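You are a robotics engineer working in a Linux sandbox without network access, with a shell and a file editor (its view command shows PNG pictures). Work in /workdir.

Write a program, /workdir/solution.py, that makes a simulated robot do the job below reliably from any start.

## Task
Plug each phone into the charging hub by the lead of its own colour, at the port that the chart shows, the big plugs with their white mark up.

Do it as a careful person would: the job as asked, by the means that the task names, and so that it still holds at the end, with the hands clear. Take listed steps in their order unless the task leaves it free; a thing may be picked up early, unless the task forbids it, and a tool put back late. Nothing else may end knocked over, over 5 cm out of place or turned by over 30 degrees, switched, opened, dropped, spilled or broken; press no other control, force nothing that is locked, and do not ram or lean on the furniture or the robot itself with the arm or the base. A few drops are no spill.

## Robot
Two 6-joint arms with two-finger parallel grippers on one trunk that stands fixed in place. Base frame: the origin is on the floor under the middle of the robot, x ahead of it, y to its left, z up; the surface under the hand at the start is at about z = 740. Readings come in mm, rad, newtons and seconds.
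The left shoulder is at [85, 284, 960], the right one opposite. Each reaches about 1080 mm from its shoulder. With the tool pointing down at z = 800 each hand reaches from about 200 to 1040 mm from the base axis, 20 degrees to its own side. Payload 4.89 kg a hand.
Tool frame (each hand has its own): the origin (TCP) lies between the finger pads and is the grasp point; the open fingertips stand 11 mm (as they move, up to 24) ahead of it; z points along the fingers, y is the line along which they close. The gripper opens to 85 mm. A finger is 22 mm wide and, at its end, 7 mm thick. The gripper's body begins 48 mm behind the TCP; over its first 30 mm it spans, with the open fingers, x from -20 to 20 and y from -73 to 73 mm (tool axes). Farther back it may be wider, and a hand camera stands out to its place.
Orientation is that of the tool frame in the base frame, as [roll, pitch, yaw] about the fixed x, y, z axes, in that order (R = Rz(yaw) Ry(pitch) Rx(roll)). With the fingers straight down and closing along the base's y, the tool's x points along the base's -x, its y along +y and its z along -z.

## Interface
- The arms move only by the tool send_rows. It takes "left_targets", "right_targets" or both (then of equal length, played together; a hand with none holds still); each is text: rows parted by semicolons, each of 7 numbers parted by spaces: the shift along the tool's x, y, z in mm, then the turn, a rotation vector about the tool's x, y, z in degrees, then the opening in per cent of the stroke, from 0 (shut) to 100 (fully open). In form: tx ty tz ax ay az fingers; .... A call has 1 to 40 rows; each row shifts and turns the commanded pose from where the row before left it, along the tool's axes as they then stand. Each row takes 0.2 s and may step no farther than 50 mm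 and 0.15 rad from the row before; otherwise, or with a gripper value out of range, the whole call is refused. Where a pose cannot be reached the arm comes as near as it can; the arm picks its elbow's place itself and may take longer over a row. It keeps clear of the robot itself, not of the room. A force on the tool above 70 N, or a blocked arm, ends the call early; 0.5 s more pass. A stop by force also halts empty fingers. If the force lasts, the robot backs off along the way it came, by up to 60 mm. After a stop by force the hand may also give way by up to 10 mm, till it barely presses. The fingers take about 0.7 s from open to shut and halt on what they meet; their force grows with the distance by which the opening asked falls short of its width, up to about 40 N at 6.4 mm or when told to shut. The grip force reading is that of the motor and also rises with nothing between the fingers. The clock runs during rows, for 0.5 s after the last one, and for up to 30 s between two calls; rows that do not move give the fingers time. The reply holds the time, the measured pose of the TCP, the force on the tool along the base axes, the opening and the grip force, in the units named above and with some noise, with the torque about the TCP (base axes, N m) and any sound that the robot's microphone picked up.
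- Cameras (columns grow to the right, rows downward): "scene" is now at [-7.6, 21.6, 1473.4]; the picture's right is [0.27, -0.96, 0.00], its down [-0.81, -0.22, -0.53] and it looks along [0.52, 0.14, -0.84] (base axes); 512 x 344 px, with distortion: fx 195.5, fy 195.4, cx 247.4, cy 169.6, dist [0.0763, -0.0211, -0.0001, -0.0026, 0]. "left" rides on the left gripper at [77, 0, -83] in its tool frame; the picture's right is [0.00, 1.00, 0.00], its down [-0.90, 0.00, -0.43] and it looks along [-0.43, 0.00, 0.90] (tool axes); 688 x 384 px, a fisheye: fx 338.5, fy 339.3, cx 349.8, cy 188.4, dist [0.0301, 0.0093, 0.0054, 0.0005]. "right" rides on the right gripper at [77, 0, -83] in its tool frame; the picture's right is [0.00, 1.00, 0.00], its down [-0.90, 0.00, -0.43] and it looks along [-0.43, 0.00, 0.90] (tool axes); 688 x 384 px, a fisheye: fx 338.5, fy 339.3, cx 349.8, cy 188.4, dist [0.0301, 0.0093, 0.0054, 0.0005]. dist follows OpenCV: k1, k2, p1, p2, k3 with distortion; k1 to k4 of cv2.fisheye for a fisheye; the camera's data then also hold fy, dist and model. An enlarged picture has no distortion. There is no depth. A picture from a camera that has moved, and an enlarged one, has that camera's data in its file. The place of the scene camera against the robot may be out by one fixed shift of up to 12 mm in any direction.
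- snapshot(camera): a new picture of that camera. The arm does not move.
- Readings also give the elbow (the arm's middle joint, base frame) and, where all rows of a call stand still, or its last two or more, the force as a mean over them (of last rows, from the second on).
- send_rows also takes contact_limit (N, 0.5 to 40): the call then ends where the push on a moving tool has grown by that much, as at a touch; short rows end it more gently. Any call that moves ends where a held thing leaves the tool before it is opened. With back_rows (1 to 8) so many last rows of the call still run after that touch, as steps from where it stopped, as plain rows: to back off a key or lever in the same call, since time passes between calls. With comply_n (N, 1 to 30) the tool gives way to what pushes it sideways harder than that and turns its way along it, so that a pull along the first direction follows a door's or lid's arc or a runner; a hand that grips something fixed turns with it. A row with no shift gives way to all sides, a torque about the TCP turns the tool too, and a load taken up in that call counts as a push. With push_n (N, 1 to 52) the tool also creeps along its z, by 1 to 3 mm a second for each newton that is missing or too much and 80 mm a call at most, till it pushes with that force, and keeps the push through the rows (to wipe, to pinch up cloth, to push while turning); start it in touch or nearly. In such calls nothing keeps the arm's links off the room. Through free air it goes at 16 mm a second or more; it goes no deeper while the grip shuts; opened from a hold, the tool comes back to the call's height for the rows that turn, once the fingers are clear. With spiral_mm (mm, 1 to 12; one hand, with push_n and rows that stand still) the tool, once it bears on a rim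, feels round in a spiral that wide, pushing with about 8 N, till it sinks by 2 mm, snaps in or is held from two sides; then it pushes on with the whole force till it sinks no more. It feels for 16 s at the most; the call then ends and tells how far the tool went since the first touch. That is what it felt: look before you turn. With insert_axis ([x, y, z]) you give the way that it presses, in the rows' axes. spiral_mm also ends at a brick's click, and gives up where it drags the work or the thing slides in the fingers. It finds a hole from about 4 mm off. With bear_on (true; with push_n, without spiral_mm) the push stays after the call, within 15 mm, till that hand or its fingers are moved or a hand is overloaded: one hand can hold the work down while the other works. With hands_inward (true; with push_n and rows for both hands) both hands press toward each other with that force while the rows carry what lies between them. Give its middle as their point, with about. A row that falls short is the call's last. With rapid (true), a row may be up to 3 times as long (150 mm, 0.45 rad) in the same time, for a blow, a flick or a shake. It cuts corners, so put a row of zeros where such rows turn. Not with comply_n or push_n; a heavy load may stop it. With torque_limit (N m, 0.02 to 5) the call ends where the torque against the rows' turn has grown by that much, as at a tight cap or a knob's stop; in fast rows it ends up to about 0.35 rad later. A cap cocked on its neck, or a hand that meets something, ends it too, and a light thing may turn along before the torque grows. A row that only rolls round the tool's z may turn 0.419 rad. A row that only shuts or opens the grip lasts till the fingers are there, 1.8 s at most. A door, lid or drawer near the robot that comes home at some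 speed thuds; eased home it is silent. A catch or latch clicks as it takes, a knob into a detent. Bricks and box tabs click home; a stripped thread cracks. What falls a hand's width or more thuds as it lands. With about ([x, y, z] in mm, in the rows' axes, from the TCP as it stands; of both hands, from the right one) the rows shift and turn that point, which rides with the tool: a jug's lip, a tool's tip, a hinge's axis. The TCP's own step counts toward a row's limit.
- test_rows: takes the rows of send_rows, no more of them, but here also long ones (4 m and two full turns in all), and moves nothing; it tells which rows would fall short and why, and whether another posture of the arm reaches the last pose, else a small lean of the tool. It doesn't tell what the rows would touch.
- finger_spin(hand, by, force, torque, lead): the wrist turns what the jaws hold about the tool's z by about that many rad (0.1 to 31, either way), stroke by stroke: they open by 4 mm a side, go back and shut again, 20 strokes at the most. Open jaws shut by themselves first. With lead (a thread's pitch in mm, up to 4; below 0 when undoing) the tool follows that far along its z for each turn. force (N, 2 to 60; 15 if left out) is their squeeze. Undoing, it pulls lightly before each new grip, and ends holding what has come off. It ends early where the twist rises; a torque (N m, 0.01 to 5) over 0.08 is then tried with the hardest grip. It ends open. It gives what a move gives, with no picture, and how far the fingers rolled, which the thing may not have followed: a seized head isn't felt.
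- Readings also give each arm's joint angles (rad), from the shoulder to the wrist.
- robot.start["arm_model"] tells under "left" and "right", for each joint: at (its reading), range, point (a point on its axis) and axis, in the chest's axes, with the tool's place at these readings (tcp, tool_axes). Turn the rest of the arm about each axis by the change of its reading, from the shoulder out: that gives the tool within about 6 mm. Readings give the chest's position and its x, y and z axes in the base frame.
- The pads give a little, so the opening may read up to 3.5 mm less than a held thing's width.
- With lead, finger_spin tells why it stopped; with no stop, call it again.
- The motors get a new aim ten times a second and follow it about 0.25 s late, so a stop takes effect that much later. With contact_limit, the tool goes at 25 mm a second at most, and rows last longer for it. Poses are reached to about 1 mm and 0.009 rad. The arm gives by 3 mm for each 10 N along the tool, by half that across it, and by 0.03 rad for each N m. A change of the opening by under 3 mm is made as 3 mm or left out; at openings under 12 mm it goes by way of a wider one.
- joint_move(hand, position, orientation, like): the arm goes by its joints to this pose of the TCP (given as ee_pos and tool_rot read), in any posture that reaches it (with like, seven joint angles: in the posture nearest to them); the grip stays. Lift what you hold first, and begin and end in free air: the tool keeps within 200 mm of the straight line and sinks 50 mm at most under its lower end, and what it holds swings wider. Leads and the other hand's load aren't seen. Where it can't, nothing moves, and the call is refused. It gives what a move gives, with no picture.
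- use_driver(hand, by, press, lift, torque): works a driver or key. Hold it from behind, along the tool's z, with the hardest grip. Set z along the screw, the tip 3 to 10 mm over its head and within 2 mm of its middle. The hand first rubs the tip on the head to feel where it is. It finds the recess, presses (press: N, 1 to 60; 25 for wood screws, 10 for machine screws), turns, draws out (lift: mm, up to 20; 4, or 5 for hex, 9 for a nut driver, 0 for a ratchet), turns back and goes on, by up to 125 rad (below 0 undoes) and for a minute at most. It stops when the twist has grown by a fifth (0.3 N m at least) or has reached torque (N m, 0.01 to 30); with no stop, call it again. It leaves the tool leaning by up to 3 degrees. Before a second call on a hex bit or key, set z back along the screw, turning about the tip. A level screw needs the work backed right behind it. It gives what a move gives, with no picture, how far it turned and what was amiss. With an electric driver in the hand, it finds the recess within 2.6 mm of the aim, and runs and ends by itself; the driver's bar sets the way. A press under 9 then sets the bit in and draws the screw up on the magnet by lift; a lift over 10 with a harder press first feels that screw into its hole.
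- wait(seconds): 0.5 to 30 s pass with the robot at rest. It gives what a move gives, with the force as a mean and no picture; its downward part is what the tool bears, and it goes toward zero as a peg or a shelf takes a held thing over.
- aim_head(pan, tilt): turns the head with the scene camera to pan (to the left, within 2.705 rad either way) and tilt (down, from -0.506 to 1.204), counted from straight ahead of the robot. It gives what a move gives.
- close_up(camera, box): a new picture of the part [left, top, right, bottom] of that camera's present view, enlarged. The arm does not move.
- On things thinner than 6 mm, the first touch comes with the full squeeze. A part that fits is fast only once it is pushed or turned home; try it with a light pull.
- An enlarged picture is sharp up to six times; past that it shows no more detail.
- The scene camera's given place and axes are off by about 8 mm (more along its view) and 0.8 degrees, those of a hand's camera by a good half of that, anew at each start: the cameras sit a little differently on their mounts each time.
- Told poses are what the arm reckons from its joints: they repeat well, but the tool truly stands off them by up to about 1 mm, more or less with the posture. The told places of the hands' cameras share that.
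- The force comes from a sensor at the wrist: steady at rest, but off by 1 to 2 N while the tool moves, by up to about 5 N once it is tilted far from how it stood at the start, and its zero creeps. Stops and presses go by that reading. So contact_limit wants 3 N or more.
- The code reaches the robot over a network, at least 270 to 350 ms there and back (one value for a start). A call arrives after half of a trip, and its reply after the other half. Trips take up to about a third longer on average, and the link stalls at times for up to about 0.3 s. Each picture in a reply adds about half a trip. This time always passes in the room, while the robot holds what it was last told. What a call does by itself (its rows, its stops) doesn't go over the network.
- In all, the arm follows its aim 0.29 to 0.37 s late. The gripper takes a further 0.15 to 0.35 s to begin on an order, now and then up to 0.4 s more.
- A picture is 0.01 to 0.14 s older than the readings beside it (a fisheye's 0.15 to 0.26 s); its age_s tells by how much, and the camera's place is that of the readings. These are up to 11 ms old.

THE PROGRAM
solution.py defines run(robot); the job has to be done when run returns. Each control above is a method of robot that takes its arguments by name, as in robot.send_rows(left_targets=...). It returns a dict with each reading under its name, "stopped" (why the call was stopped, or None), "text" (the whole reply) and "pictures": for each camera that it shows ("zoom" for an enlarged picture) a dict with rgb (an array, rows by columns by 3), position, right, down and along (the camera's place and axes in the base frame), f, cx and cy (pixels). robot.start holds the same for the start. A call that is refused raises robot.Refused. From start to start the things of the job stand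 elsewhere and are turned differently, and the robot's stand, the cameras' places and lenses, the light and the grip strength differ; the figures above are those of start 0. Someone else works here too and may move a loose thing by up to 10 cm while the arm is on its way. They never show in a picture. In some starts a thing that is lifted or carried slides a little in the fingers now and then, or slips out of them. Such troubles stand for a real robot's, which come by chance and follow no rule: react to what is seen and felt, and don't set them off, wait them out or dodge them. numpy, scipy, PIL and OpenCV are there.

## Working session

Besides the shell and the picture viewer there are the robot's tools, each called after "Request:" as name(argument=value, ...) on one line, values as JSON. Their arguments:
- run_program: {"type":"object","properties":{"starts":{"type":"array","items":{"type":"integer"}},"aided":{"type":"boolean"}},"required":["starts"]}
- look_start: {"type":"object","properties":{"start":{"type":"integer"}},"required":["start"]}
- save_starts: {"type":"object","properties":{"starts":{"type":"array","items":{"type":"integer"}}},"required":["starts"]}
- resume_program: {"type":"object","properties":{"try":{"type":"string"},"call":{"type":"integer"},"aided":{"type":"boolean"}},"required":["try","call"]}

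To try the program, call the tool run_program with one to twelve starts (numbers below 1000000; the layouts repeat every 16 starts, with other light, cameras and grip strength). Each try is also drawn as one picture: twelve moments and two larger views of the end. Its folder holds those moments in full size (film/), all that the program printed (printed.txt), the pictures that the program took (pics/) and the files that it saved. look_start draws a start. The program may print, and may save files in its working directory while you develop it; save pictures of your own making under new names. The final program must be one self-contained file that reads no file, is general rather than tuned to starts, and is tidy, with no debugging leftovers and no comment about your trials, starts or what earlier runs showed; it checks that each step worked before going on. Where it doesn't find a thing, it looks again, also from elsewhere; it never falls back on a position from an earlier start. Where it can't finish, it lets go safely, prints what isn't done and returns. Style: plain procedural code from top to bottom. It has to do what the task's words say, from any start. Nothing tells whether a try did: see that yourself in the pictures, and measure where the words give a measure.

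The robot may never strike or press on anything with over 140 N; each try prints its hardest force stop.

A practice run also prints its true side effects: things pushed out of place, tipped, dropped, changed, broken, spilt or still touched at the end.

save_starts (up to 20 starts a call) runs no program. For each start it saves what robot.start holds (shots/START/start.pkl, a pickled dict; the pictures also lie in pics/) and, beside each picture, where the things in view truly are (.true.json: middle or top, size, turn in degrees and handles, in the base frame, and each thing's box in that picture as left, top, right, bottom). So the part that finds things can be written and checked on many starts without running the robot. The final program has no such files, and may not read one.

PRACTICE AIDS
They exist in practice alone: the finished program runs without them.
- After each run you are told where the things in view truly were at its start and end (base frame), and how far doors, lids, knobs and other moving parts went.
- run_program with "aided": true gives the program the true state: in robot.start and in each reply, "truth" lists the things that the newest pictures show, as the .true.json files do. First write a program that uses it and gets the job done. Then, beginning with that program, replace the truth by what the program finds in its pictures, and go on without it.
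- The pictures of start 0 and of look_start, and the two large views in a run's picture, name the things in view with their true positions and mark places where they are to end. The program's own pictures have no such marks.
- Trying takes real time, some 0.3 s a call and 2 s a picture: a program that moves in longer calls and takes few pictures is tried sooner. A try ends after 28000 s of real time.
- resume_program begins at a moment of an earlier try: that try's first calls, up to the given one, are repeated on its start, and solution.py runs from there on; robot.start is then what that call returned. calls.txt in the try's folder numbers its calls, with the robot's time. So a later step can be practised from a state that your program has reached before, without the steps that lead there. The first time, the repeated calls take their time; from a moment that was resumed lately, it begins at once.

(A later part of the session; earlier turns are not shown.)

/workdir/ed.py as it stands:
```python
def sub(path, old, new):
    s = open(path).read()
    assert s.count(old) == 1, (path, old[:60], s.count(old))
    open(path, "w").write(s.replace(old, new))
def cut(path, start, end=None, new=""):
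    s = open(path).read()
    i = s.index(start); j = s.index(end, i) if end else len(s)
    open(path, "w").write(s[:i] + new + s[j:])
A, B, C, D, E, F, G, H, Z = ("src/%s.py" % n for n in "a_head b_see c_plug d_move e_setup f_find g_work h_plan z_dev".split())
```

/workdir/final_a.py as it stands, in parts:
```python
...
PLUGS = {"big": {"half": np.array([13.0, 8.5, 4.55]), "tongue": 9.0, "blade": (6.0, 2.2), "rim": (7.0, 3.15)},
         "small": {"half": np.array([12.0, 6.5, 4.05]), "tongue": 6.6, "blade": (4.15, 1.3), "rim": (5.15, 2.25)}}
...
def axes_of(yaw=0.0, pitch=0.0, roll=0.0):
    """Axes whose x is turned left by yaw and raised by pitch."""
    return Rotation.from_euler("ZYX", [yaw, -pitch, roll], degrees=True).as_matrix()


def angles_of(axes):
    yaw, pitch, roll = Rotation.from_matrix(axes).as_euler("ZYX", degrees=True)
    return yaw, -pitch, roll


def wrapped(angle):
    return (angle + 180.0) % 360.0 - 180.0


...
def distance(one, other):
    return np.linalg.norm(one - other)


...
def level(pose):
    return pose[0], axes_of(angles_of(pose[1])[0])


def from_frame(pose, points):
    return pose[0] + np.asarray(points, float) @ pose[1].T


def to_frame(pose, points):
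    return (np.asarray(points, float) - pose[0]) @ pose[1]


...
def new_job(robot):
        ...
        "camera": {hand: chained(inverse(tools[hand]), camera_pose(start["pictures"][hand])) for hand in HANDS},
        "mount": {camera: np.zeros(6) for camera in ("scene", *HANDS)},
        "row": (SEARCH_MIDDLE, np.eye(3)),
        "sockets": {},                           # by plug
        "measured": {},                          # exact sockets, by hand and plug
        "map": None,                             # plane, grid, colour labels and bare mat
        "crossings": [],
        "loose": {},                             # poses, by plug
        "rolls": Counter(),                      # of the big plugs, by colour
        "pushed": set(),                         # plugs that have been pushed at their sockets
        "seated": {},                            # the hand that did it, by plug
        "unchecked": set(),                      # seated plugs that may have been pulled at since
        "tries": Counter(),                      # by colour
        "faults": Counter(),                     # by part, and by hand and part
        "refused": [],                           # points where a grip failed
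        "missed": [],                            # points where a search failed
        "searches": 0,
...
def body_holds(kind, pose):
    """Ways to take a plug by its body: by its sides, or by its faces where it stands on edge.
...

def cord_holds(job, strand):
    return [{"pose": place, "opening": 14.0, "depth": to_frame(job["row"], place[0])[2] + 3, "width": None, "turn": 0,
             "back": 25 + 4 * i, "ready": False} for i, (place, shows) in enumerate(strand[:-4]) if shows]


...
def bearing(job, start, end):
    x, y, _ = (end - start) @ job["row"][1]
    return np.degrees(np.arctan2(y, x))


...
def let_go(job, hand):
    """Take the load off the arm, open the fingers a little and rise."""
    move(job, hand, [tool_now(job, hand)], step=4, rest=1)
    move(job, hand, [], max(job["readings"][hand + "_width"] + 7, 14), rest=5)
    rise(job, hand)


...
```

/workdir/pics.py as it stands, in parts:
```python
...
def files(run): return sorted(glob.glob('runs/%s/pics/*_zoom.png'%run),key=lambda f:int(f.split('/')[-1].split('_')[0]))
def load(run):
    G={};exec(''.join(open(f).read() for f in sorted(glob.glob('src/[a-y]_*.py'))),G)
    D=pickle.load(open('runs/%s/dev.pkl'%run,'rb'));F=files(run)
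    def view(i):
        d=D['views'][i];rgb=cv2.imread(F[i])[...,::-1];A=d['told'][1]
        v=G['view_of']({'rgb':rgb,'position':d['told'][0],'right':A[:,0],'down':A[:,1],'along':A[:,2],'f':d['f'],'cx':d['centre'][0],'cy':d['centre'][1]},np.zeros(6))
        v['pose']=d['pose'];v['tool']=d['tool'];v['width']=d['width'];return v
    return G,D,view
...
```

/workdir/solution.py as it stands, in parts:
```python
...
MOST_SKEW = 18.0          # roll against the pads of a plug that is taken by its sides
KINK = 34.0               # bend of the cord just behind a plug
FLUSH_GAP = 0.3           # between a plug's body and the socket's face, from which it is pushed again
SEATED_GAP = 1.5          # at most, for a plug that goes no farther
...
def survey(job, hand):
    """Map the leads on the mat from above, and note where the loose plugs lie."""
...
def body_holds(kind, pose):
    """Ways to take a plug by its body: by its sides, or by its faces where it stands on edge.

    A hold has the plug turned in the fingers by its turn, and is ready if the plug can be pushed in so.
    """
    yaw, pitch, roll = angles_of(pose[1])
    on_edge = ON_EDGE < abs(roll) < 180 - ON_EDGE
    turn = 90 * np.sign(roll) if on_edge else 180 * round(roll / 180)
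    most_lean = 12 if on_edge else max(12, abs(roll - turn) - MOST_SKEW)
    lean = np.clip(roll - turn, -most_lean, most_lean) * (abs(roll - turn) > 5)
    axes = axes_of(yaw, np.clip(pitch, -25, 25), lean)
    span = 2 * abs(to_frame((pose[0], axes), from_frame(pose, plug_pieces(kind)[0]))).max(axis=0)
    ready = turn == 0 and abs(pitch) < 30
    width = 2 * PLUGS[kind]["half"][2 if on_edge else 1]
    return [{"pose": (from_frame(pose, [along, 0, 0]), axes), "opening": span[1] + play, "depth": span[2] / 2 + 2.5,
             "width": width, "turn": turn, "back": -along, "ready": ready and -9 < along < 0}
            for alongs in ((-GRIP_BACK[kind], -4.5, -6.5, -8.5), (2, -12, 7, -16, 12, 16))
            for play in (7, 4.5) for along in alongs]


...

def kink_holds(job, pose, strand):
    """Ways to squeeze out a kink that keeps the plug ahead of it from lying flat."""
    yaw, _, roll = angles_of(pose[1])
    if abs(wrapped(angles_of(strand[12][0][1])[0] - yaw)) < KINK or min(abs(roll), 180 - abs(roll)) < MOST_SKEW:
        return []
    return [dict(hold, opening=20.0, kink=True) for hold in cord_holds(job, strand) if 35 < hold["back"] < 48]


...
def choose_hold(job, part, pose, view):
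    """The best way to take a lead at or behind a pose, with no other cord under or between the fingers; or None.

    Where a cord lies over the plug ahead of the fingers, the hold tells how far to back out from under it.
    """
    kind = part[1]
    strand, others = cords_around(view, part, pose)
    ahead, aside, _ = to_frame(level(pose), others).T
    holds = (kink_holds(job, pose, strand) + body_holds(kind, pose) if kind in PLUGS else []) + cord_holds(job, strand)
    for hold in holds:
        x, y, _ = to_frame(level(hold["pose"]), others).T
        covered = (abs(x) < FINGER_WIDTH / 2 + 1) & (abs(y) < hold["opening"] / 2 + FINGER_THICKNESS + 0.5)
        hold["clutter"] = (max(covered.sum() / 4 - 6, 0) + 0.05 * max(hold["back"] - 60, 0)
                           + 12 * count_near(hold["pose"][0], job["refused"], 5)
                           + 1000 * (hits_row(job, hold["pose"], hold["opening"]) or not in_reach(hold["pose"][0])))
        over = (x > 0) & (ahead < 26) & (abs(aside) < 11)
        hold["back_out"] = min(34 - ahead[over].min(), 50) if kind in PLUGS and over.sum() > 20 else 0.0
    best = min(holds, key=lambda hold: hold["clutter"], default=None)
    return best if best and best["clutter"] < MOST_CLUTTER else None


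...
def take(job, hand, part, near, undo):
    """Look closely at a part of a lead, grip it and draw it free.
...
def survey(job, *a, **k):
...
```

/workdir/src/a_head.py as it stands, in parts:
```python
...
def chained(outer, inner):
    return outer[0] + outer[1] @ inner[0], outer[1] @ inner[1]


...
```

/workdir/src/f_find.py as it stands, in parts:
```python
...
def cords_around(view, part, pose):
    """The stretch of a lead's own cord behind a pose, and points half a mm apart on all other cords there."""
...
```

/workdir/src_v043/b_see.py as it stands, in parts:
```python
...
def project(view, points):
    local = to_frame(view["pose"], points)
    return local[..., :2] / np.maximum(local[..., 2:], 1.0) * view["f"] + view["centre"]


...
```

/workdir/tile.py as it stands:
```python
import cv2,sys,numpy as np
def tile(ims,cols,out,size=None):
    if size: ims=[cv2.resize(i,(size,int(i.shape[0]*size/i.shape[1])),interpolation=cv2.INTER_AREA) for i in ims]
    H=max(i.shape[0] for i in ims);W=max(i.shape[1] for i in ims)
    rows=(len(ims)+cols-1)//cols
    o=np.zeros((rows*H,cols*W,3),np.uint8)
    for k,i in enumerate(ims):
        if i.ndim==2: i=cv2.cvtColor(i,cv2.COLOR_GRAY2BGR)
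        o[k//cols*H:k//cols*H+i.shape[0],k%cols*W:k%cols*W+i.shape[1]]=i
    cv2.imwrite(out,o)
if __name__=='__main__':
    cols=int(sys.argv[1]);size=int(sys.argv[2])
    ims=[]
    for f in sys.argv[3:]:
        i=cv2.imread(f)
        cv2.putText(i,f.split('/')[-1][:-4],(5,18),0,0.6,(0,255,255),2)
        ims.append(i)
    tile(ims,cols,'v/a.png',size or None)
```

```bash
cd /workdir && cat src/g_work.py; cat x11.py x12.py
```

```text
# ---------------------------------------------------------------- gripping and plugging in

def rise(job, hand):
    move(job, hand, [shifted(job["aim"][hand], [0, 0, -24])], step=8, rest=0)
    move(job, hand, [raised(job["aim"][hand], job["row"][0][2] + TRAVEL_HEIGHT + TIP_AHEAD)], step=20, rest=0)


def let_go(job, hand):
    """Take the load off the arm, open the fingers a little and rise."""
    move(job, hand, [tool_now(job, hand)], step=4, rest=1)
    move(job, hand, [], max(job["readings"][hand + "_width"] + 7, 14), rest=5)
    rise(job, hand)


def grip(job, hand, part, pose, hold):
    """Take the lead as the hold says. Gives the pose of the part in the tool frame, or None."""
    place = hold["pose"]
    if not (can_reach(job, hand, [tool_at(place, hold["depth"])])
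            and travel(job, hand, tool_at(place, -34), hold["opening"])):
        return None
    view = look(job, hand, pose[0] if hold["width"] else place[0], 34)
    if hold["width"]:
        seen = measure_held(view, *part, tool_now(job, hand), hold["opening"], pose)
        if seen is None or distance(seen[0], pose[0]) > 4:
            return None
        place, pose = (place[0] + seen[0] - pose[0], place[1]), (seen[0], pose[1])
    elif (flattened(view, view["labels"], place, grid_of(8, 5, 0.5))[0] == LABEL[part[0]]).mean() < 0.15:
        job["refused"].append(place[0])
        return None
    if not move(job, hand, [tool_at(place, hold["depth"] - 13)], step=12, rest=0, contact_limit=4):
        move(job, hand, [tool_at(place, hold["depth"])], step=2.5, rest=0, contact_limit=3.5)
    move(job, hand, [shifted(job["aim"][hand], [0, 0, -0.6])], rest=1)
    depth = TIP_AHEAD - to_frame(place, tool_now(job, hand)[0])[2]
    if depth < (1.0 if hold["ready"] else -1.5):
        job["refused"].append(place[0])
        rise(job, hand)
        return None
    move(job, hand, [], 0, rest=7)
    width = job["readings"][hand + "_width"]
    if not (abs(width - hold["width"]) < 1.6 if hold["width"] else 0.8 < width < 8):
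        job["refused"].append(place[0])
        let_go(job, hand)
        return None
    job["width"], job["lost"] = hold["width"] and width, False
    held = chained(inverse(tool_now(job, hand)), pose)
    if not hold["width"]:
        return held
    return held[0] * [1, 0, 1], FINGERS_DOWN @ axes_of(0, angles_of(pose[1])[1] - angles_of(place[1])[1], hold["turn"])


def still_held(job, hand):
    """Whether the fingers hold what they took. A cord is too thin to tell that by their opening."""
    return not job["lost"] and (not job["width"] or abs(job["readings"][hand + "_width"] - job["width"]) < 2)


def hang(job, hand, covered):
    """Lift the held lead till it hangs free of the others. Tells whether it does.

    One that is covered by a plugged cord is first drawn forward, so that that cord slides off its stiff end.
    """
    start = job["aim"][hand]
    heading = level((start[0], start[1] @ FINGERS_DOWN))[1]
    for forward in (covered, not covered, covered):
        x, y, z = to_frame(job["row"], start[0] + 100 * forward * heading[:, 0])
        x, y = np.clip(x, -230, -40) if forward else -130, np.clip(y, -360, 280)
        tops = [from_frame(job["row"], [x, y + SIDE[hand] * nearer, HANG_HEIGHT]) for nearer in range(0, 400, 20)]
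        top = min(tops, key=lambda point: max(strain(hand, point), 1))
        points = [from_frame(job["row"], [x, y, z + 70]), top] if forward else [top]
        goals = [raised(job["aim"][hand], start[0][2] + 50)] + [(point, heading @ FINGERS_DOWN) for point in points]
        if not move(job, hand, goals, step=20, contact_limit=LIFT_FORCE) or not still_held(job, hand):
            return still_held(job, hand)
        move(job, hand, [raised((job["aim"][hand][0] - 80 * UP, job["aim"][hand][1]), start[0][2] + 50)], step=10)
    return False


def pay_out(job, hand, way, turn, length, behind):
    """Set the hanging plug on the mat and tip it over by moving along the way. Tells whether the lead is still held.

    The hand is turned off the way by the turn. The plug hangs this length below it and this far behind it.
    """
    yaw = np.clip(wrapped(angles_of(way[1])[0] + turn), -WRIST_RANGE, WRIST_RANGE)
    way = way[0] + behind * (axes_of(yaw) - way[1])[:, 0], way[1]
    glide(job, hand, from_frame(way, [-10, 0, HANG_HEIGHT - 4]), yaw)
    goals = [(from_frame(way, [along, 0, length - along]), axes_of(yaw) @ FINGERS_DOWN) for along in (-10, PAY_OUT)]
    return still_held(job, hand) and not move(job, hand, goals, step=12, rest=0) and still_held(job, hand)


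def carry(job, hand, goal):
    """Carry what is held over the leads till the tool is at the goal. Gives the reason if it was stopped."""
    height = job["row"][0][2] + CARRY_HEIGHT + TIP_AHEAD
    return move(job, hand, [raised(job["aim"][hand], height), raised(goal, height), goal], step=20, contact_limit=8)


def lay_down(job, hand, held, place):
    """Lay the held part on a place, or as near to it as the hand gets, and let go."""
    axes = place[1] @ axes_of(-angles_of(FINGERS_DOWN @ held[1])[0]) @ FINGERS_DOWN
    for share in (0, 0.3, 0.6, 1):
        goal = place[0] + share * (easy_place(job, hand)[0] - place[0]) - axes @ held[0], axes
        stop = carry(job, hand, (goal[0] + 12 * UP, axes))
        if stop != OUT_OF_REACH:
            break
    if stop:
        here = job["aim"][hand]
        goal = np.array([*here[0][:2], goal[0][2]]), here[1]
    move(job, hand, [goal], step=4, rest=0, contact_limit=3.5)
    move(job, hand, [(job["aim"][hand][0] + UP, job["aim"][hand][1])], rest=1)
    let_go(job, hand)


def held_pose(job, hand, plug, held):
    """The held plug's pose in the tool frame as the camera shows it now; None if it cannot be plugged in so."""
    tool = tool_now(job, hand)
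    expected = chained(tool, held)
    view = look(job, hand, from_frame(expected, [-3, 0, 0]), 30)
    pose = measure_held(view, *plug, tool, job["readings"][hand + "_width"], expected)
    if pose is None or plug[1] == "big" and not mark_shows(view, pose):
        return None
    point, axes = chained(inverse(tool), pose)
    pitch = angles_of(FINGERS_DOWN @ axes)[1]
    if PLUGS[plug[1]]["half"][0] - point[0] < FINGER_WIDTH / 2 + 1 or abs(pitch) > 15:
        return None
    return point, FINGERS_DOWN @ axes_of(pitch=pitch)


def tool_for(plug, held, socket, depth, aside=(0, 0)):
    """The tool's pose with the held plug's tip this deep in the socket."""
    tip = PLUGS[plug[1]]["half"][0] + PLUGS[plug[1]]["tongue"]
    return chained(shifted(socket, [depth - tip, *aside]), inverse(held))


def line_up(job, hand, plug, held, socket, aside):
    """Bring the held plug's tip just before its socket. Gives the aim that makes up for the arm's error."""
    before = tool_for(plug, held, socket, -3, aside)
    move(job, hand, [before], step=6)
    aside = aside + 0.7 * ((before[0] - tool_now(job, hand)[0]) @ socket[1])[1:]
    move(job, hand, [tool_for(plug, held, socket, -2, aside)], rest=0)
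    return aside


def push_home(job, hand, plug, held, socket, aside=(0, 0)):
    """Push the held plug into its socket, gently at first. Tells whether it went home."""
    tongue = PLUGS[plug[1]]["tongue"]
    job["heard"].discard("snap")
    job["pushed"].add(plug)
    for force, least in ((14, 0.8), (26, 2.5), (38, tongue - 1)):
        beyond = tool_for(plug, held, socket, tongue + 3 + 0.35 * force, aside)
        move(job, hand, [beyond], step=1.2, rest=1, contact_limit=force)
        depth = (tool_now(job, hand)[0] - tool_for(plug, held, socket, 0)[0]) @ socket[1][:, 0]
        if "snap" in job["heard"] and socket[1][:, 0] @ job["readings"][hand + "_ft_force"] < 1:
            return True
        if depth < least:
            move(job, hand, [tool_for(plug, held, socket, -14, aside)], step=3)
            return False
    return True


def plug_in(job, hand, plug, held, socket):
    """Carry the held plug to its socket and push it home. Tells whether it went home."""
    if carry(job, hand, tool_for(plug, held, socket, -14)):
        return False
    for aside in AIMS:
        held = still_held(job, hand) and held_pose(job, hand, plug, held)
        if not held:
            return False
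        if push_home(job, hand, plug, held, socket, line_up(job, hand, plug, held, socket, np.array(aside))):
            return True
    del job["measured"][hand, plug]
    job["faults"][hand, plug] += 1
    return False


def press_home(job, hand, plug, pose):
    """Take a plug that stands a little out of its socket, straighten it and push it in."""
    hold = choose_hold(job, plug, pose, look(job, hand, from_frame(pose, [-45, 0, 0]), 115))
    held = hold and hold["ready"] and grip(job, hand, plug, pose, hold)
    if held:
        size = PLUGS[plug[1]]
        mouth = from_frame(chained(tool_now(job, hand), held), [size["half"][0], 0, 0]), job["sockets"][plug][1]
        goals = [tool_for(plug, held, mouth, size["tongue"] + depth) for depth in (0, 14)]
        move(job, hand, goals, step=1.2, contact_limit=32)
        let_go(job, hand)


def is_seated(job, hand, plug):
    """Whether a plug is seen to sit in its socket. One that stands a little out is pushed home."""
    seen = see_in_socket(job, hand, plug)
    for _ in range(2):
        if seen and seen[1] > FLUSH_GAP:
            press_home(job, hand, plug, seen[0])
            seen = see_in_socket(job, hand, plug)
    return bool(seen) and seen[1] < SEATED_GAP


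def find_part(job, hand, part, near):
    """Look closely at a plug or a stretch of cord. Gives its pose and a wide view of it, or None."""
    colour, kind = part
    if kind not in PLUGS:
        job["missed"].append(near[0])
        put_camera(job, hand, from_frame(near, [-45, 0, 200]), pitch=-14)
        return near, look(job, hand, from_frame(near, [-45, 0, 0]), 115)
    found = inspect(job, hand, colour, near)
    if found and found[0] != kind:
        job["loose"][part] = job["loose"].get(mate_of(part), job["sockets"][part])
        job["loose"][mate_of(part)] = found[1]
        job["faults"][part] -= 0.7
        return None
    return found and found[1:]


def take(job, hand, part, near, undo):
    """Look closely at a part of a lead, grip it and draw it free.

    Gives the hold and the part's pose in the tool frame, or None. A big plug that lies on its edge or on its
    mark is left, so that its lead is turned over from the other end. A kink is only squeezed.
    """
    colour, kind = part
    found = find_part(job, hand, part, near)
    if not found:
        return None
    pose, view = found
    short = short_of_home(socket_of(job, hand, part), kind, pose) if kind in PLUGS else None
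    if short is not None and short < SEATED_GAP and not undo:
        job["seated"][part] = hand
        return None
    if kind == "big":
        job["rolls"][colour] = angles_of(pose[1])[2]
    hold = choose_hold(job, part, pose, view)
    most_roll = 135 if mate_of(part) in job["seated"] else ON_EDGE
    if hold is None or kind == "big" and abs(job["rolls"][colour]) > most_roll and "kink" not in hold:
        job["faults"][part] += 1
        return None
    job["unchecked"] = set(job["seated"])
    held = grip(job, hand, part, pose if kind in PLUGS else hold["pose"], hold)
    if held is None:
        job["faults"][hand, part] += 1
        return None
    if "kink" in hold:
        let_go(job, hand)
        return None
    back, force = (hold["back_out"], LIFT_FORCE) if short is None else (26, UNPLUG_FORCE)
    move(job, hand, [shifted(job["aim"][hand], [back, 0, 0])], step=4, rest=0, contact_limit=force)
    return hold, held


def lay_out(job, hand, part, hold, to_socket):
    """Lift the held lead free of the others and land its far end, with the white mark up.

    Gives the way that it was laid and, unless the held end goes to its socket, a place for that end; or None.
    """
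    colour, kind = part
    over = kind == "small" and abs(wrapped(job["rolls"][colour] + hold["turn"])) > 100
    if to_socket:
        way, end = way_to_socket(job, hand, colour), None
    else:
        way, end = way_to_rest(job, hand, part, over or hold["turn"])
    turn, length, behind = -hold["turn"], HANGING_LENGTH - max(hold["back"] - 25, 0), HANGING_BEHIND
    if kind not in PLUGS:
        turn, length, behind = angles_of(way[1].T @ end[1])[0], 330, 0
    elif over:
        turn, end = turn + 180, nudged(end, [0, 0, 37, TURN_OVER_LEAN, 0, 0])
    if not hang(job, hand, any(len(loose_kinds(job, upper)) < 2 for upper in lying_on(job, colour))):
        return None
    job["rolls"][colour] = 0
    for name in LOOPS:
        job["faults"][colour, name] = 0
    return (way, end) if pay_out(job, hand, way, turn, length, behind) else None


def handle(job, part, near):
    """Take a lead by a plug or by its cord, and bring it a step nearer to being plugged in. Gives the hand that did it.

    What cannot be plugged in as it is held is laid on a clear place. A seated plug is pulled out, to begin its
    lead anew.
    """
    undo = job["seated"].pop(part, None)
    kinds = loose_kinds(job, part[0])
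    hand = part[1] == kinds[0] and (undo or best_hand(job, part, [near, job["sockets"][part]]))
    socket = measure_socket(job, hand, part) if hand else None
    hand = hand or undo or best_hand(job, part, [near]) or min(HANDS, key=lambda hand: strain(hand, near[0]))
    hold, held = take(job, hand, part, near, undo) or (None, None)
    if hold is None:
        if undo:
            job["seated"][part] = undo
        return hand
    to_socket, place = socket is not None and hold["ready"], None
    if len(kinds) == 1:
        root = cord_root(job["sockets"][mate_of(part)])
    elif laid := lay_out(job, hand, part, hold, to_socket):
        root, place = laid
    else:
        to_socket, place = False, level(shifted(near, [-80 * bool(undo), 0, 0]))
    if to_socket and plug_in(job, hand, part, held, socket):
        let_go(job, hand)
        if is_seated(job, hand, part):
            job["seated"][part] = hand
        return hand
    if not still_held(job, hand):
        print(f"The {part[0]} lead has slipped.")
    if job["lost"]:
        let_go(job, hand)
    else:
        lay_down(job, hand, held, place or free_place(job, hand, part, root) or level(near))
    return hand

# ================= experiment: harness for tries of the final build
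import os as _os
START = int(_os.getcwd().split("start")[-1])
def prepared(robot, seated):
    S = _pickle.load(open("/workdir/shots/%d/start.pkl" % START, "rb"))
    robot.start["pictures"] = S["pictures"]
    job = new_job(robot)
    job["camera"] = {h: chained(inverse(tool_pose(S, h)), camera_pose(S["pictures"][h])) for h in HANDS}
    job["working"] = max(HANDS, key=lambda h: -abs(tool_pose(robot.start, h)[0][1]))
    cache = "/workdir/shots/%d/job.pkl" % START
    if _os.path.exists(cache):
        job.update(_pickle.load(open(cache, "rb")))
    else:
        job["row"] = (np.array([530.0, 0, 740]), np.eye(3))
        for hand in HANDS:
            park(job, hand)
        find_hub(job)
        for hand in HANDS:
            glyphs = calibrate(job, hand)
        find_phones(job, COLOURS)
        park(job, job["working"])
        find_ports(job, glyphs)
        _pickle.dump({k: job[k] for k in ("row", "sockets", "mount")}, open("job.pkl", "wb"))
    for plug in seated:
        job["seated"][plug] = "left" if job["sockets"][plug][0][1] > 60 else "right"
    return job
def kink_of(job, view, part, pose):
    strand, _ = cords_around(view, part, pose)
    return [int(wrapped(angles_of(p[1])[0] - angles_of(pose[1])[0])) for p, _ in strand[:16]]

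def _run(robot):
    global KINK
    part = "red", "small"
    job = prepared(robot, [(c, k) for c in COLOURS for k in PLUGS if (c, k) != part])
    hand = "left"
    survey(job, hand)
    for _ in range(3):
        got = take(job, hand, part, job["loose"][part], None)
        if got:
            break
    hold, held = got
    move(job, hand, [(from_frame(job["row"], [-150, 36, 250]), axes_of(180 - 60) @ FINGERS_DOWN * 1)] [:0] + [(from_frame(job["row"], [-150, 0, 250]), FINGERS_DOWN)], step=20)
    move(job, hand, [(from_frame(job["row"], [-150, 36, 450]), FINGERS_DOWN)], step=4, contact_limit=6)
    robot.wait(seconds=3)
    move(job, hand, [(from_frame(job["row"], [-180, -60, 200]), axes_of(-40) @ FINGERS_DOWN)], step=20)
    lay_down(job, hand, held, free_place(job, hand, part, cord_root(job["sockets"]["red", "big"])))
    job["tries"]["red"] = 10
    job["unchecked"] = {("red", "big")}
    _check = check_seated
    def only_red(job):
        job["unchecked"] &= {("red", "big"), ("red", "small")}
        _check(job)
    globals()["check_seated"] = only_red
    plug_all(job)
```

```bash
cd /workdir && ls runs | tail -8; for r in 044 045 046 047; do echo == $r; cat runs/${r}_start4099/printed.txt | cut -c1-200 | head -30; done; grep -n "def follow_cord" -A32 src/*.py | cut -c1-150
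```

```text
043_start4107
043_start4108
043_start4109
043_start4110
045_start4099
046_start4099
047_start4099
048_start4099
== 044
== 045
Chart: red 2, orange 3, yellow 4, blue 1, purple 5
time 2140.9 seated 9 tries {}
== 046
time 2022.0 seated 10 tries {'red': 14}
== 047
Traceback (most recent call last):
  File "solution.py", line 1718, in run
    _run(robot)
    ~~~~^^^^^^^
  File "solution.py", line 1764, in _run
    hold, held = take(job, hand, part, job["loose"][part], None)
    ^^^^^^^^^^
TypeError: cannot unpack non-iterable NoneType object

time 1971.2 seated 9 tries {}
src/c_plug.py:175:def follow_cord(points, area, plug_pose, length):
src/c_plug.py-176-    """Poses on a cord, every 4 mm from its plug's sleeve on and with x toward the plug, and whether it shows there.
src/c_plug.py-177-
src/c_plug.py-178-    The points are where the cord's colour shows; each stands for this area.
src/c_plug.py-179-    """
src/c_plug.py-180-    pose, strand = shifted(level(plug_pose), [-21, 0, 0]), []
src/c_plug.py-181-    for _ in range(21, length, 4):
src/c_plug.py-182-        ahead = to_frame(pose, points)
src/c_plug.py-183-        ahead = ahead[(abs(ahead[:, :2] + [4, 0]) < [2, 5]).all(axis=1)]
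src/c_plug.py-184-        shows = len(ahead) * area > 5
src/c_plug.py-185-        aside = ahead[:, 1].mean() if shows else 0.0
src/c_plug.py-186-        pose = nudged(pose, [-4, aside, 0, 0, 0, -5 * aside])
src/c_plug.py-187-        strand.append((pose, shows))
src/c_plug.py-188-    return strand
src/c_plug.py-189-
src/c_plug.py-190-
src/c_plug.py-191-def cord_crossings(labels, plane, grid):
src/c_plug.py-192-    """Where a cord is cut by another in a flattened label picture, as (upper colour, lower colour, point)."""
src/c_plug.py-193-    found = []
src/c_plug.py-194-    for lower in COLOURS:
src/c_plug.py-195-        count, parts, stats, _ = cv2.connectedComponentsWithStats(np.uint8(labels == LABEL[lower]))
src/c_plug.py-196-        pieces = [np.argwhere(parts == part) for part in range(1, count) if stats[part, 4] > 25]
src/c_plug.py-197-        for one, other in combinations(pieces, 2):
src/c_plug.py-198-            gaps = cdist(one, other)
src/c_plug.py-199-            ends = np.unravel_index(gaps.argmin(), gaps.shape)
src/c_plug.py-200-            line = np.int32(np.linspace(one[ends[0]], other[ends[1]], 20).round())
src/c_plug.py-201-            found += [(upper, lower, from_frame(plane, grid[tuple(line[10])])) for upper in COLOURS
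src/c_plug.py-202-                      if upper != lower and gaps.min() < 40 and (labels[tuple(line.T)] == LABEL[upper]).sum() > 6]
src/c_plug.py-203-    return foundcat: runs/044_start4099/printed.txt: No such file or directory
```

```bash
cd /workdir && cat pics.py; ls runs/048_start4099/pics | wc -l; grep " pic " runs/048_start4099/dev.txt | head -60 | cut -c1-100
```

```text
import sys,glob,cv2,pickle,numpy as np
from tile import tile
def files(run): return sorted(glob.glob('runs/%s/pics/*_zoom.png'%run),key=lambda f:int(f.split('/')[-1].split('_')[0]))
def load(run):
    G={};exec(''.join(open(f).read() for f in sorted(glob.glob('src/[a-y]_*.py'))),G)
    D=pickle.load(open('runs/%s/dev.pkl'%run,'rb'));F=files(run)
    def view(i):
        d=D['views'][i];rgb=cv2.imread(F[i])[...,::-1];A=d['told'][1]
        v=G['view_of']({'rgb':rgb,'position':d['told'][0],'right':A[:,0],'down':A[:,1],'along':A[:,2],'f':d['f'],'cx':d['centre'][0],'cy':d['centre'][1]},np.zeros(6))
        v['pose']=d['pose'];v['tool']=d['tool'];v['width']=d['width'];return v
    return G,D,view
if __name__=='__main__':
    run=sys.argv[1];F=files(run);ims=[]
    for a in sys.argv[4:]:
        i=cv2.imread(F[int(a)]);cv2.putText(i,a,(5,30),0,1.1,(0,255,255),2);ims.append(i)
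    tile(ims,int(sys.argv[2]),'v/a.png',int(sys.argv[3]))
154
1928.3        pic 0
1928.3        pic 1
1928.3        pic 2
1934.6        pic 3
1934.6        pic 4
1938.2        pic 5
1944.7        pic 6
1965.5        pic 7
1965.5        pic 8
1969.0        pic 9
1975.7        pic 10
2039.5        pic 11
2039.5        pic 12
2039.5        pic 13
2046.8        pic 14
2049.6        pic 15
2053.9        pic 16
2053.9        pic 17
2057.4        pic 18
2064.8        pic 19
2086.4        pic 20
2086.4        pic 21
2086.4        pic 22
2093.3        pic 23
2093.3        pic 24
2096.8        pic 25
2103.6        pic 26
2124.1        pic 27
2124.1        pic 28
2124.1        pic 29
2131.2        pic 30
2131.2        pic 31
2134.7        pic 32
2140.9        pic 33
2161.8        pic 34
2161.8        pic 35
2161.8        pic 36
2168.8        pic 37
2168.8        pic 38
2172.3        pic 39
2179.0        pic 40
2199.3        pic 41
2199.3        pic 42
2199.3        pic 43
2210.8        pic 44
2213.4        pic 45
2216.5        pic 46
2216.5        pic 47
2220.0        pic 48
2224.4        pic 49
2279.4        pic 50
2300.1        pic 51
2304.2        pic 52
2304.2        pic 53
2304.2        pic 54
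2311.5        pic 55
2314.4        pic 56
2318.9        pic 57
2318.9        pic 58
2322.6        pic 59
```

```bash
cd /workdir && python3 pics.py 048_start4099 4 380 4 6 8 17 19 24 31 58
```

```text
(no output)
```

View /workdir/v/a.png

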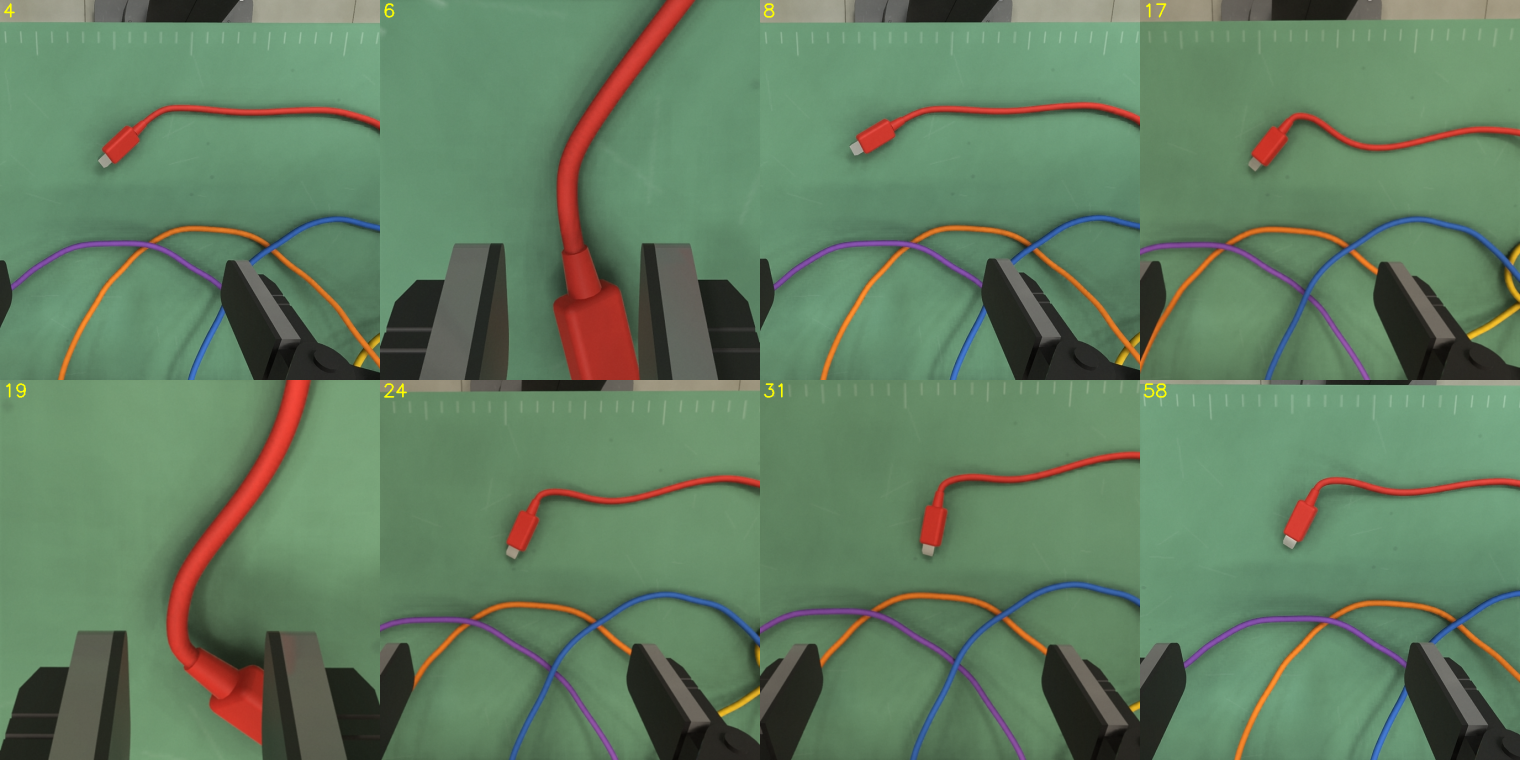

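```bash
cd /workdir && cp final_a.py solution.py && python3 - <<'EOF'
from ed import *
sub(F, '''def kink_holds(job, pose, strand):
    """Ways to squeeze out a kink that keeps the plug ahead of it from lying flat."""
    yaw, _, roll = angles_of(pose[1])
    if abs(wrapped(angles_of(strand[12][0][1])[0] - yaw)) < KINK or min(abs(roll), 180 - abs(roll)) < MOST_SKEW:
        return []
    return [dict(hold, opening=20.0, kink=True) for hold in cord_holds(job, strand) if 35 < hold["back"] < 48]
''', '''def kink_holds(job, plug, pose, strand):
    """The way to squeeze out a kink that keeps the plug ahead of it from lying flat, if there is one."""
    line = [from_frame(level(pose), [-back, 0, 0]) for back in (13, 17, 21)] + [place[0] for place, _ in strand[:11]]
    bulge, ahead, middle, behind = max(((distance(b, (a + c) / 2), a, b, c) for a, b, c in zip(line, line[3:], line[6:])),
                                       key=lambda bend: bend[0])
    roll = abs(angles_of(pose[1])[2])
    if bulge < KINK or min(roll, 180 - roll) < USUAL_LEAN + MOST_SKEW or job["squeezed"] == plug:
        return []
    place = (ahead + 2 * middle + behind) / 4, job["row"][1] @ axes_of(bearing(job, behind, ahead))
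    return [dict(cord_hold(job, place, 0), opening=16 + bulge, kink=True)]
''')
sub(F, '''def cord_holds(job, strand):
    return [{"pose": place, "opening": 14.0, "depth": to_frame(job["row"], place[0])[2] + 3, "width": None, "turn": 0,
             "back": 25 + 4 * i, "ready": False} for i, (place, shows) in enumerate(strand[:-4]) if shows]
''', '''def cord_hold(job, place, back):
    return {"pose": place, "opening": 14.0, "depth": to_frame(job["row"], place[0])[2] + 3, "width": None, "turn": 0,
            "back": back, "ready": False}
''')
sub(F, '''    holds = (kink_holds(job, pose, strand) + body_holds(kind, pose) if kind in PLUGS else []) + cord_holds(job, strand)
''', '''    holds = kink_holds(job, part, pose, strand) + body_holds(kind, pose) if kind in PLUGS else []
    holds += [cord_hold(job, place, 25 + 4 * i) for i, (place, shows) in enumerate(strand[:-4]) if shows]
''')
sub(F, '''    most_lean = 12 if on_edge else max(12, abs(roll - turn) - MOST_SKEW)
''', '''    most_lean = USUAL_LEAN if on_edge else max(USUAL_LEAN, abs(roll - turn) - MOST_SKEW)
''')
sub(A, '''KINK = 34.0               # bend of the cord just behind a plug
''', '''USUAL_LEAN = 12.0         # of the hand toward a rolled plug, unless that leaves more skew
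KINK = 2.8                # bulge of a finger's width of cord
''')
sub(D, '''        "rolls": Counter(),''', '''        "squeezed": None,                        # the plug whose kink was the last thing taken
        "rolls": Counter(),''')
sub(G, '''    if "kink" in hold:
        let_go(job, hand)
''', '''    job["squeezed"] = part if "kink" in hold else None
    if job["squeezed"]:
        let_go(job, hand)
''')
EOF
cat > t19.py <<'EOF'
from pics import *
G,D,view=load('048_start4099')
globals().update(G)
print(D.keys())
EOF
python3 t19.py; sed -n 1,105p src/z_dev.py | grep -n "pkl\|views\|calls" 
```

```text
dict_keys(['views', 'row', 'sockets', 'mount', 'measured', 'camera'])
52:    _J["n"] = 0; _J["views"] = []
57:    _J["views"].append({"cam": camera, "told": v["told"], "pose": v["pose"], "f": v["f"], "centre": v["centre"], "time": job["readings"]["time"],
59:    _p("       pic", len(_J["views"]) - 1)
82:    _pickle.dump({k: job[k] for k in ("row", "sockets", "map", "loose", "seated", "tries", "faults") if k != "map"} | {"map": (plane, None, *job["map"][2:])}, open("state_%02d.pkl" % _J["n"], "wb"))
104:    _pickle.dump({"views": _J["views"], **{k: job[k] for k in ("row", "sockets", "mount", "measured", "camera")}}, open("dev.pkl", "wb"))
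```

```bash
cd /workdir && cat > t19.py <<'EOF'
import sys
from pics import *
G,D,view=load('048_start4099')
globals().update(G)
job={"row":D["row"],"squeezed":None}
cases=[(4,[-218.5,-196.2,8.4],[-47.5,11.6,-33.9]),(8,[-224.2,-200.3,8],[-59.8,11,-25.7]),(17,[-216.7,-143.5,7],[-39.6,-.3,28.9]),(24,[-209.3,-139,7.5],[-24.9,-2,28.3]),(31,[-204.6,-132.8,7.5],[-11.5,-2.2,30.4]),(58,[-214.5,-195.8,7.8],[-27.4,-11.2,36.7])]
ims=[]
for i,p,a in cases:
    v=view(i); pose=chained(D["row"],(np.array(p,float),axes_of(*a)))
    strand,_=cords_around(v,("red","small"),pose)
    line=[from_frame(level(pose), [-back, 0, 0]) for back in (13, 17, 21)] + [place[0] for place, _ in strand[:11]]
    print(i,[round(distance(b,(a+c)/2),1) for a,b,c in zip(line,line[3:],line[6:])])
    G["USUAL_LEAN"]=0
    h=kink_holds(job,("red","small"),pose,strand)
    im=np.ascontiguousarray(cv2.imread(files('048_start4099')[i]))
    for q in project(v,np.array(line)): cv2.circle(im,tuple(np.int32(q)),2,(255,255,255),-1)
    if h:
        o=h[0]["opening"]/2
        cv2.polylines(im,[np.int32(project(v,from_frame(h[0]["pose"],[[11,o,0],[11,-o,0],[-11,-o,0],[-11,o,0]])))],True,(0,255,255),1)
    c=np.int32(project(v,from_frame(pose,[[-20,0,0]])))[0]
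    ims.append(im[max(c[1]-110,0):c[1]+110,max(c[0]-110,0):c[0]+110])
tile(ims,3,'v/a.png',400)
EOF
python3 t19.py
```

```text
4 [np.float64(1.4), np.float64(2.1), np.float64(2.6), np.float64(2.6), np.float64(2.2), np.float64(1.4), np.float64(0.8), np.float64(0.5)]
8 [np.float64(1.0), np.float64(1.4), np.float64(1.6), np.float64(1.6), np.float64(1.4), np.float64(1.0), np.float64(0.6), np.float64(0.4)]
17 [np.float64(5.8), np.float64(6.3), np.float64(5.7), np.float64(4.1), np.float64(2.3), np.float64(1.3), np.float64(1.3), np.float64(1.4)]
24 [np.float64(5.5), np.float64(5.7), np.float64(4.7), np.float64(3.1), np.float64(1.7), np.float64(1.0), np.float64(0.6), np.float64(0.7)]
31 [np.float64(5.5), np.float64(5.9), np.float64(5.0), np.float64(3.6), np.float64(2.1), np.float64(1.2), np.float64(0.6), np.float64(0.4)]
58 [np.float64(5.0), np.float64(5.3), np.float64(4.5), np.float64(3.1), np.float64(1.9), np.float64(1.1), np.float64(0.5), np.float64(0.4)]
```

View /workdir/v/a.png

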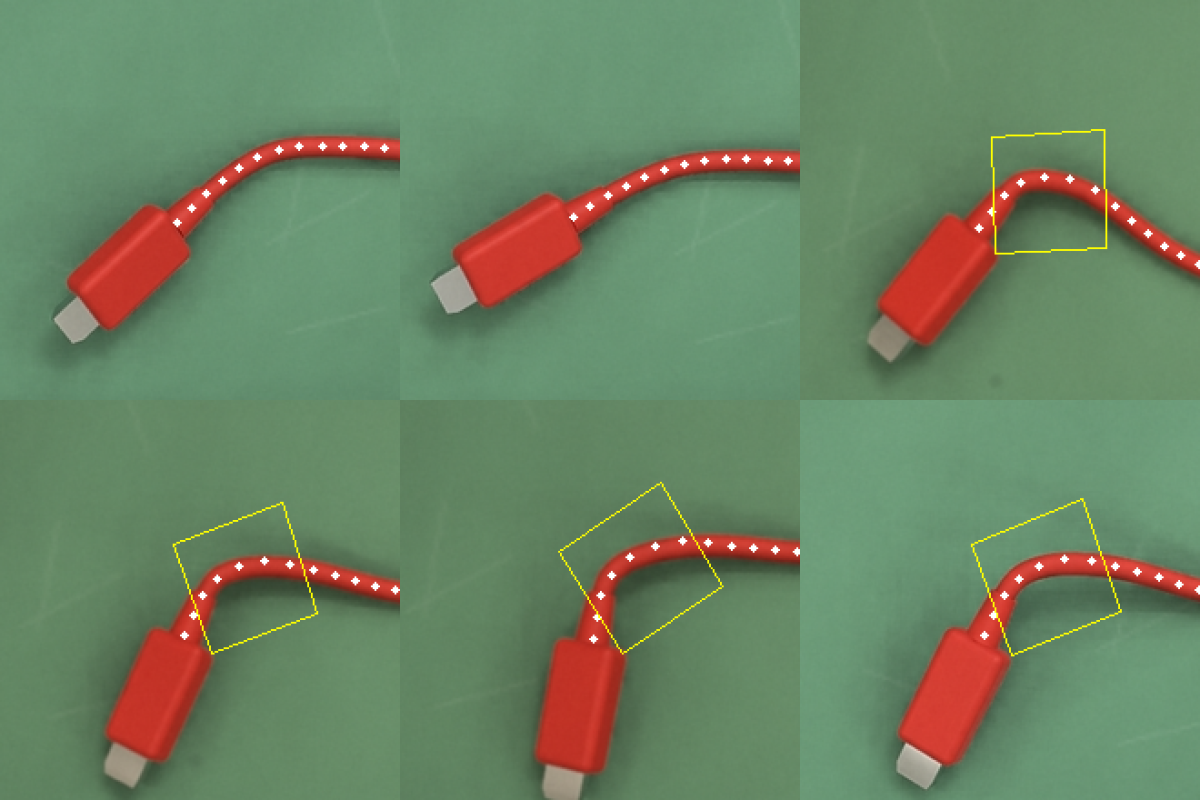

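```bash
cd /workdir && python3 - <<'EOF'
from ed import *
sub(A,"KINK = 2.8 ","KINK = 2.2 ")
sub(F,'''    bulge, ahead, middle, behind = max(((distance(b, (a + c) / 2), a, b, c) for a, b, c in zip(line, line[3:], line[6:])),
                                       key=lambda bend: bend[0])
    roll = abs(angles_of(pose[1])[2])
''','''    ahead, middle, behind = max(zip(line, line[3:], line[6:]), key=lambda bend: distance(2 * bend[1], bend[0] + bend[2]))
    bulge, roll = distance(middle, (ahead + behind) / 2), abs(angles_of(pose[1])[2])
''')
s=open('x12.py').read()
s=s.replace('''    job["tries"]["red"] = 10
''','''    job["tries"]["red"] = 8
    globals()["MOST_SKEW"] = 10
    survey(job, hand)
    take(job, "right", part, job["loose"][part], None)
    globals()["MOST_SKEW"] = 18
''')
open('x13.py','w').write(s)
EOF
cat src/[a-z]_*.py x11.py x13.py > solution.py
```

```text
(no output)
```

Request:
resume_program(try="043_start4099", call=864)

```text
start 4099: the program ran to its end; ended at 2213 s after 130 calls; force stops 0; side effects: none; picture: runs/049_start4099/film.png
truly, at the start (base frame, mm): red lead middle [293.0, 137.0, 742.0]; big red plug middle [407.0, 172.0, 744.0], turned -95.0 degrees; small red plug middle [399.0, 82.0, 744.0], turned -95.0 degrees; yellow lead middle [293.0, -168.0, 744.0]; big yellow plug middle [411.0, -144.0, 744.0], turned -100.0 degrees; small yellow plug middle [394.0, -232.0, 744.0], turned -101.0 degrees; blue lead middle [383.0, 250.0, 742.0]; big blue plug middle [494.0, 295.0, 744.0], turned -90.0 degrees; small blue plug middle [493.0, 205.0, 744.0], turned -90.0 degrees; orange lead middle [345.0, 38.0, 742.0]; big orange plug middle [467.0, 61.0, 744.0], turned -107.0 degrees; small orange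 plug middle [440.0, -25.0, 744.0], turned -107.0 degrees; purple lead middle [354.0, -131.0, 742.0]; big purple plug middle [467.0, -91.0, 744.0], turned -93.0 degrees; small purple plug middle [462.0, -181.0, 744.0], turned -93.0 degrees
truly, at the end (base frame, mm): red lead middle [435.0, 210.0, 767.0]; big red plug middle [517.0, 86.0, 772.0], turned -90.0 degrees; small red plug middle [517.0, 290.0, 773.0], turned -90.0 degrees; yellow lead middle [438.0, 101.0, 756.0]; big yellow plug middle [517.0, 14.0, 772.0], turned -91.0 degrees; small yellow plug middle [517.0, 200.0, 772.0], turned -88.0 degrees; blue lead middle [419.0, 12.0, 756.0]; big blue plug middle [517.0, 122.0, 772.0], turned -90.0 degrees; small blue plug middle [517.0, -100.0, 772.0], turned -91.0 degrees; orange lead middle [422.0, -76.0, 755.0]; big orange plug middle [517.0, 50.0, 772.0], turned -88.0 degrees; small orange plug middle [517.0, -190.0, 772.0], turned -90.0 degrees; purple lead middle [426.0, -151.0, 757.0]; big purple plug middle [517.0, -22.0, 772.0], turned -90.0 degrees; small purple plug middle [517.0, -280.0, 772.0], turned -90.0 degrees; boxed phone middle [385.0, -617.0, 748.0], turned 0.0 degrees
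time 2213.0 seated 10 tries {'red': 9}
```

```bash
cd /workdir && cp final_a.py solution.py; grep -v " pic \|crossings\|can_reach" runs/049_start4099/dev.txt | cut -c1-200 | head -50
```

```text
1928.3 survey 0 red.s[-219 -198  -50]
1938.7    inspect (left red) -> (small <[-218.6 -196.2    8.1] [-47.5  11.5 -33.7]> {..})
1938.7    choose_hold ((red small)) -> {pose:<[-239.9 -166.5    8.1] [-74.6  -0.    0. ]>, opening:18.71, depth:11.08, width:None, turn:0, back:0, ready:False, kink:True, clutter:0.00, back_out:0.00}
1950.6        mv l [-239.3 -166.4   25.1] err [0.6 0.1 4.3] F [-0.1  1.   0.6] w 18.8 3.5 stopped in row 6 (left hand): limit 
1955.3        mv l [-239.2 -166.5   26.2] err  F [ 0.1  0.4 -0.2] w 3.1 None  
1955.3    grip (left (red small)) -> <[-34.3  11.6  18.1] [ 26.8  11.6 -33.9]>
1969.9    inspect (left red) -> (small <[-227.1 -201.8    8.1] [-67.7  11.1 -26.5]> {..})
1969.9    choose_hold ((red small)) -> {pose:<[-228.  -199.5    7.6] [-67.7  11.1 -12. ]>, opening:20.66, depth:7.57, width:13.00, turn:0, back:2.50, ready:True, clutter:0.00, back_out:0.00}
1982.1        mv l [-225.2 -194.5   29.4] err [0.7 1.1 6. ] F [-0.5  1.3  0.4] w 20.7 3.5 stopped in row 6 (left hand): limit 
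1986.5        mv l [-225.2 -193.8   29.2] err  F [-0.4  1.2  0.1] w 13.7 None  
1986.5    grip (left (red small)) -> <[-2.8 -0.  22.4] [ 0. -0.  0.]>
2003.5        mv l [-149.8   31.   415.9] err [  0.2  -5.  -34.1] F [ 2.4  0.7 -6.4] w 13.2 6 stopped in row 6 (left hand): limit 
2011.3 >> lay_down (left <[-2.8 -0.  22.4] [ 0. -0.  0.]> <[-218. -140.    4.] [-84.  -0.   0.]>)
2020.7    carry (left) -> None
2022.8        mv l [-218.8 -137.7   27.7] err [-0.5 -0.5  1.3] F [-0.9 -0.2  1.1] w 13.2 3.5 stopped in row 4 (left hand): limit 
2031.4    lay_down (left) -> None
2035.8 survey 1 red.s[-215 -152  -40]
2050.9    inspect (right red) -> (small <[-214.1 -149.7    7.1] [-40.4  -1.3  26.7]> {..})
2050.9    choose_hold ((red small)) -> {pose:<[-231.3 -127.6    7.1] [-83.3  -0.    0. ]>, opening:21.71, depth:10.15, width:None, turn:0, back:0, ready:False, kink:True, clutter:0.00, back_out:0.00}
2063.4        mv r [-231.  -128.    24.7] err [ 0.2 -0.4  3.9] F [-0.2  0.   1.4] w 21.6 3.5 stopped in row 6 (right hand): limit 
2068.4        mv r [-231.2 -127.9   25.5] err  F [ 0.4 -0.1  1.1] w 3.1 None  
2068.4    grip (right (red small)) -> <[-23.8  14.3  18.3] [42.6 -1.2 26.7]>
2079.8 survey 2 red.s[-226 -158  -70]
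2079.8 >> handle ((red small) <[-226.  -158.     4.5] [-70.2  -0.    0. ]>)
2090.5    measure_socket (right (red small)) -> <[ -1.  240.4  32.2] [-0.2 -0.   0. ]>
2098.6    inspect (right red) -> (small <[-225.2 -156.2    7.9] [-64.9  -3.5  26.5]> {..})
2098.6    choose_hold ((red small)) -> {pose:<[-226.3 -154.     8.1] [-64.9  -3.5  12. ]>, opening:20.66, depth:7.57, width:13.00, turn:0, back:2.50, ready:True, clutter:0.00, back_out:0.00}
2110.6        mv r [-228.4 -155.8   28.1] err [-0.3 -0.1  3.9] F [0.7 0.1 1.3] w 20.7 3.5 stopped in row 6 (right hand): limit 
2115.1        mv r [-228.6 -156.1   28.8] err  F [0.3 0.5 1.3] w 14.0 None  
2115.1    grip (right (red small)) -> <[-2.8 -0.  20.8] [ 0. -0.  0.]>
2138.8    carry (right) -> None
2138.8    held_pose (right (red small)) -> <[-3.4  0.7 20.8] [ 0.  -0.6  0. ]>
2141.4        mv r [-26.6 240.   53.5] err [-0.4  0.3  0.1] F [ 0.  -0.8  0.8] w 13.7 None  
2145.8        mv r [-21.3 240.1  53.5] err [-12.6   0.6   0.2] F [-2.1  0.1  0.4] w 13.7 14 stopped in row 10 (right hand): limit 
2150.0        mv r [-15.9 240.3  53.8] err [-11.4   0.8   0.5] F [-1.1 -0.5 -0.5] w 13.2 26 stopped in row 16 (right hand): limit ['heard: snap']
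2150.0    push_home (right (red small)) -> True
2150.0    plug_in (right (red small)) -> True
2159.2    see_in_socket (right (red small)) -> (<[-12.9 240.7  32.2] [-0.3  0.1  0.1]> 0.01)
2159.2    is_seated (right (red small)) -> True
2159.2    handle ((red small)) -> right
2170.2    see_in_socket (left (red big)) -> (<[-15.   37.6  31.2] [-4.4  0.7 -0.1]> 0.89)
2170.2 >> press_home (left (red big) <[-15.   37.6  31.2] [-4.4  0.7 -0.1]>)
2170.2    choose_hold ((red big)) -> {pose:<[-17.   37.7  31.2] [-4.4  0.7  0. ]>, opening:24.01, depth:7.06, width:17.00, turn:0, back:2.00, ready:True, clutter:0.00, back_out:0.00}
2183.5        mv l [-17.7  37.5  48.3] err  F [-0.2  0.3 -0.1] w 16.8 None  
2183.5    grip (left (red big)) -> <[-2.5  0.  17. ] [0. 0. 0.]>
2186.9        mv l [-16.2  36.2  48.6] err [-12.6  -0.2   0.1] F [-4.   0.3  0.6] w 16.8 32 stopped in row 13 (left hand): limit 
2194.2    press_home (left (red big)) -> None
2196.4    see_in_socket (left (red big)) -> (<[-14.1  36.2  31.4] [-0.2  0.6 -0.3]> 0.00)
2196.4    is_seated (left (red big)) -> True
2205.9 survey 3 
```

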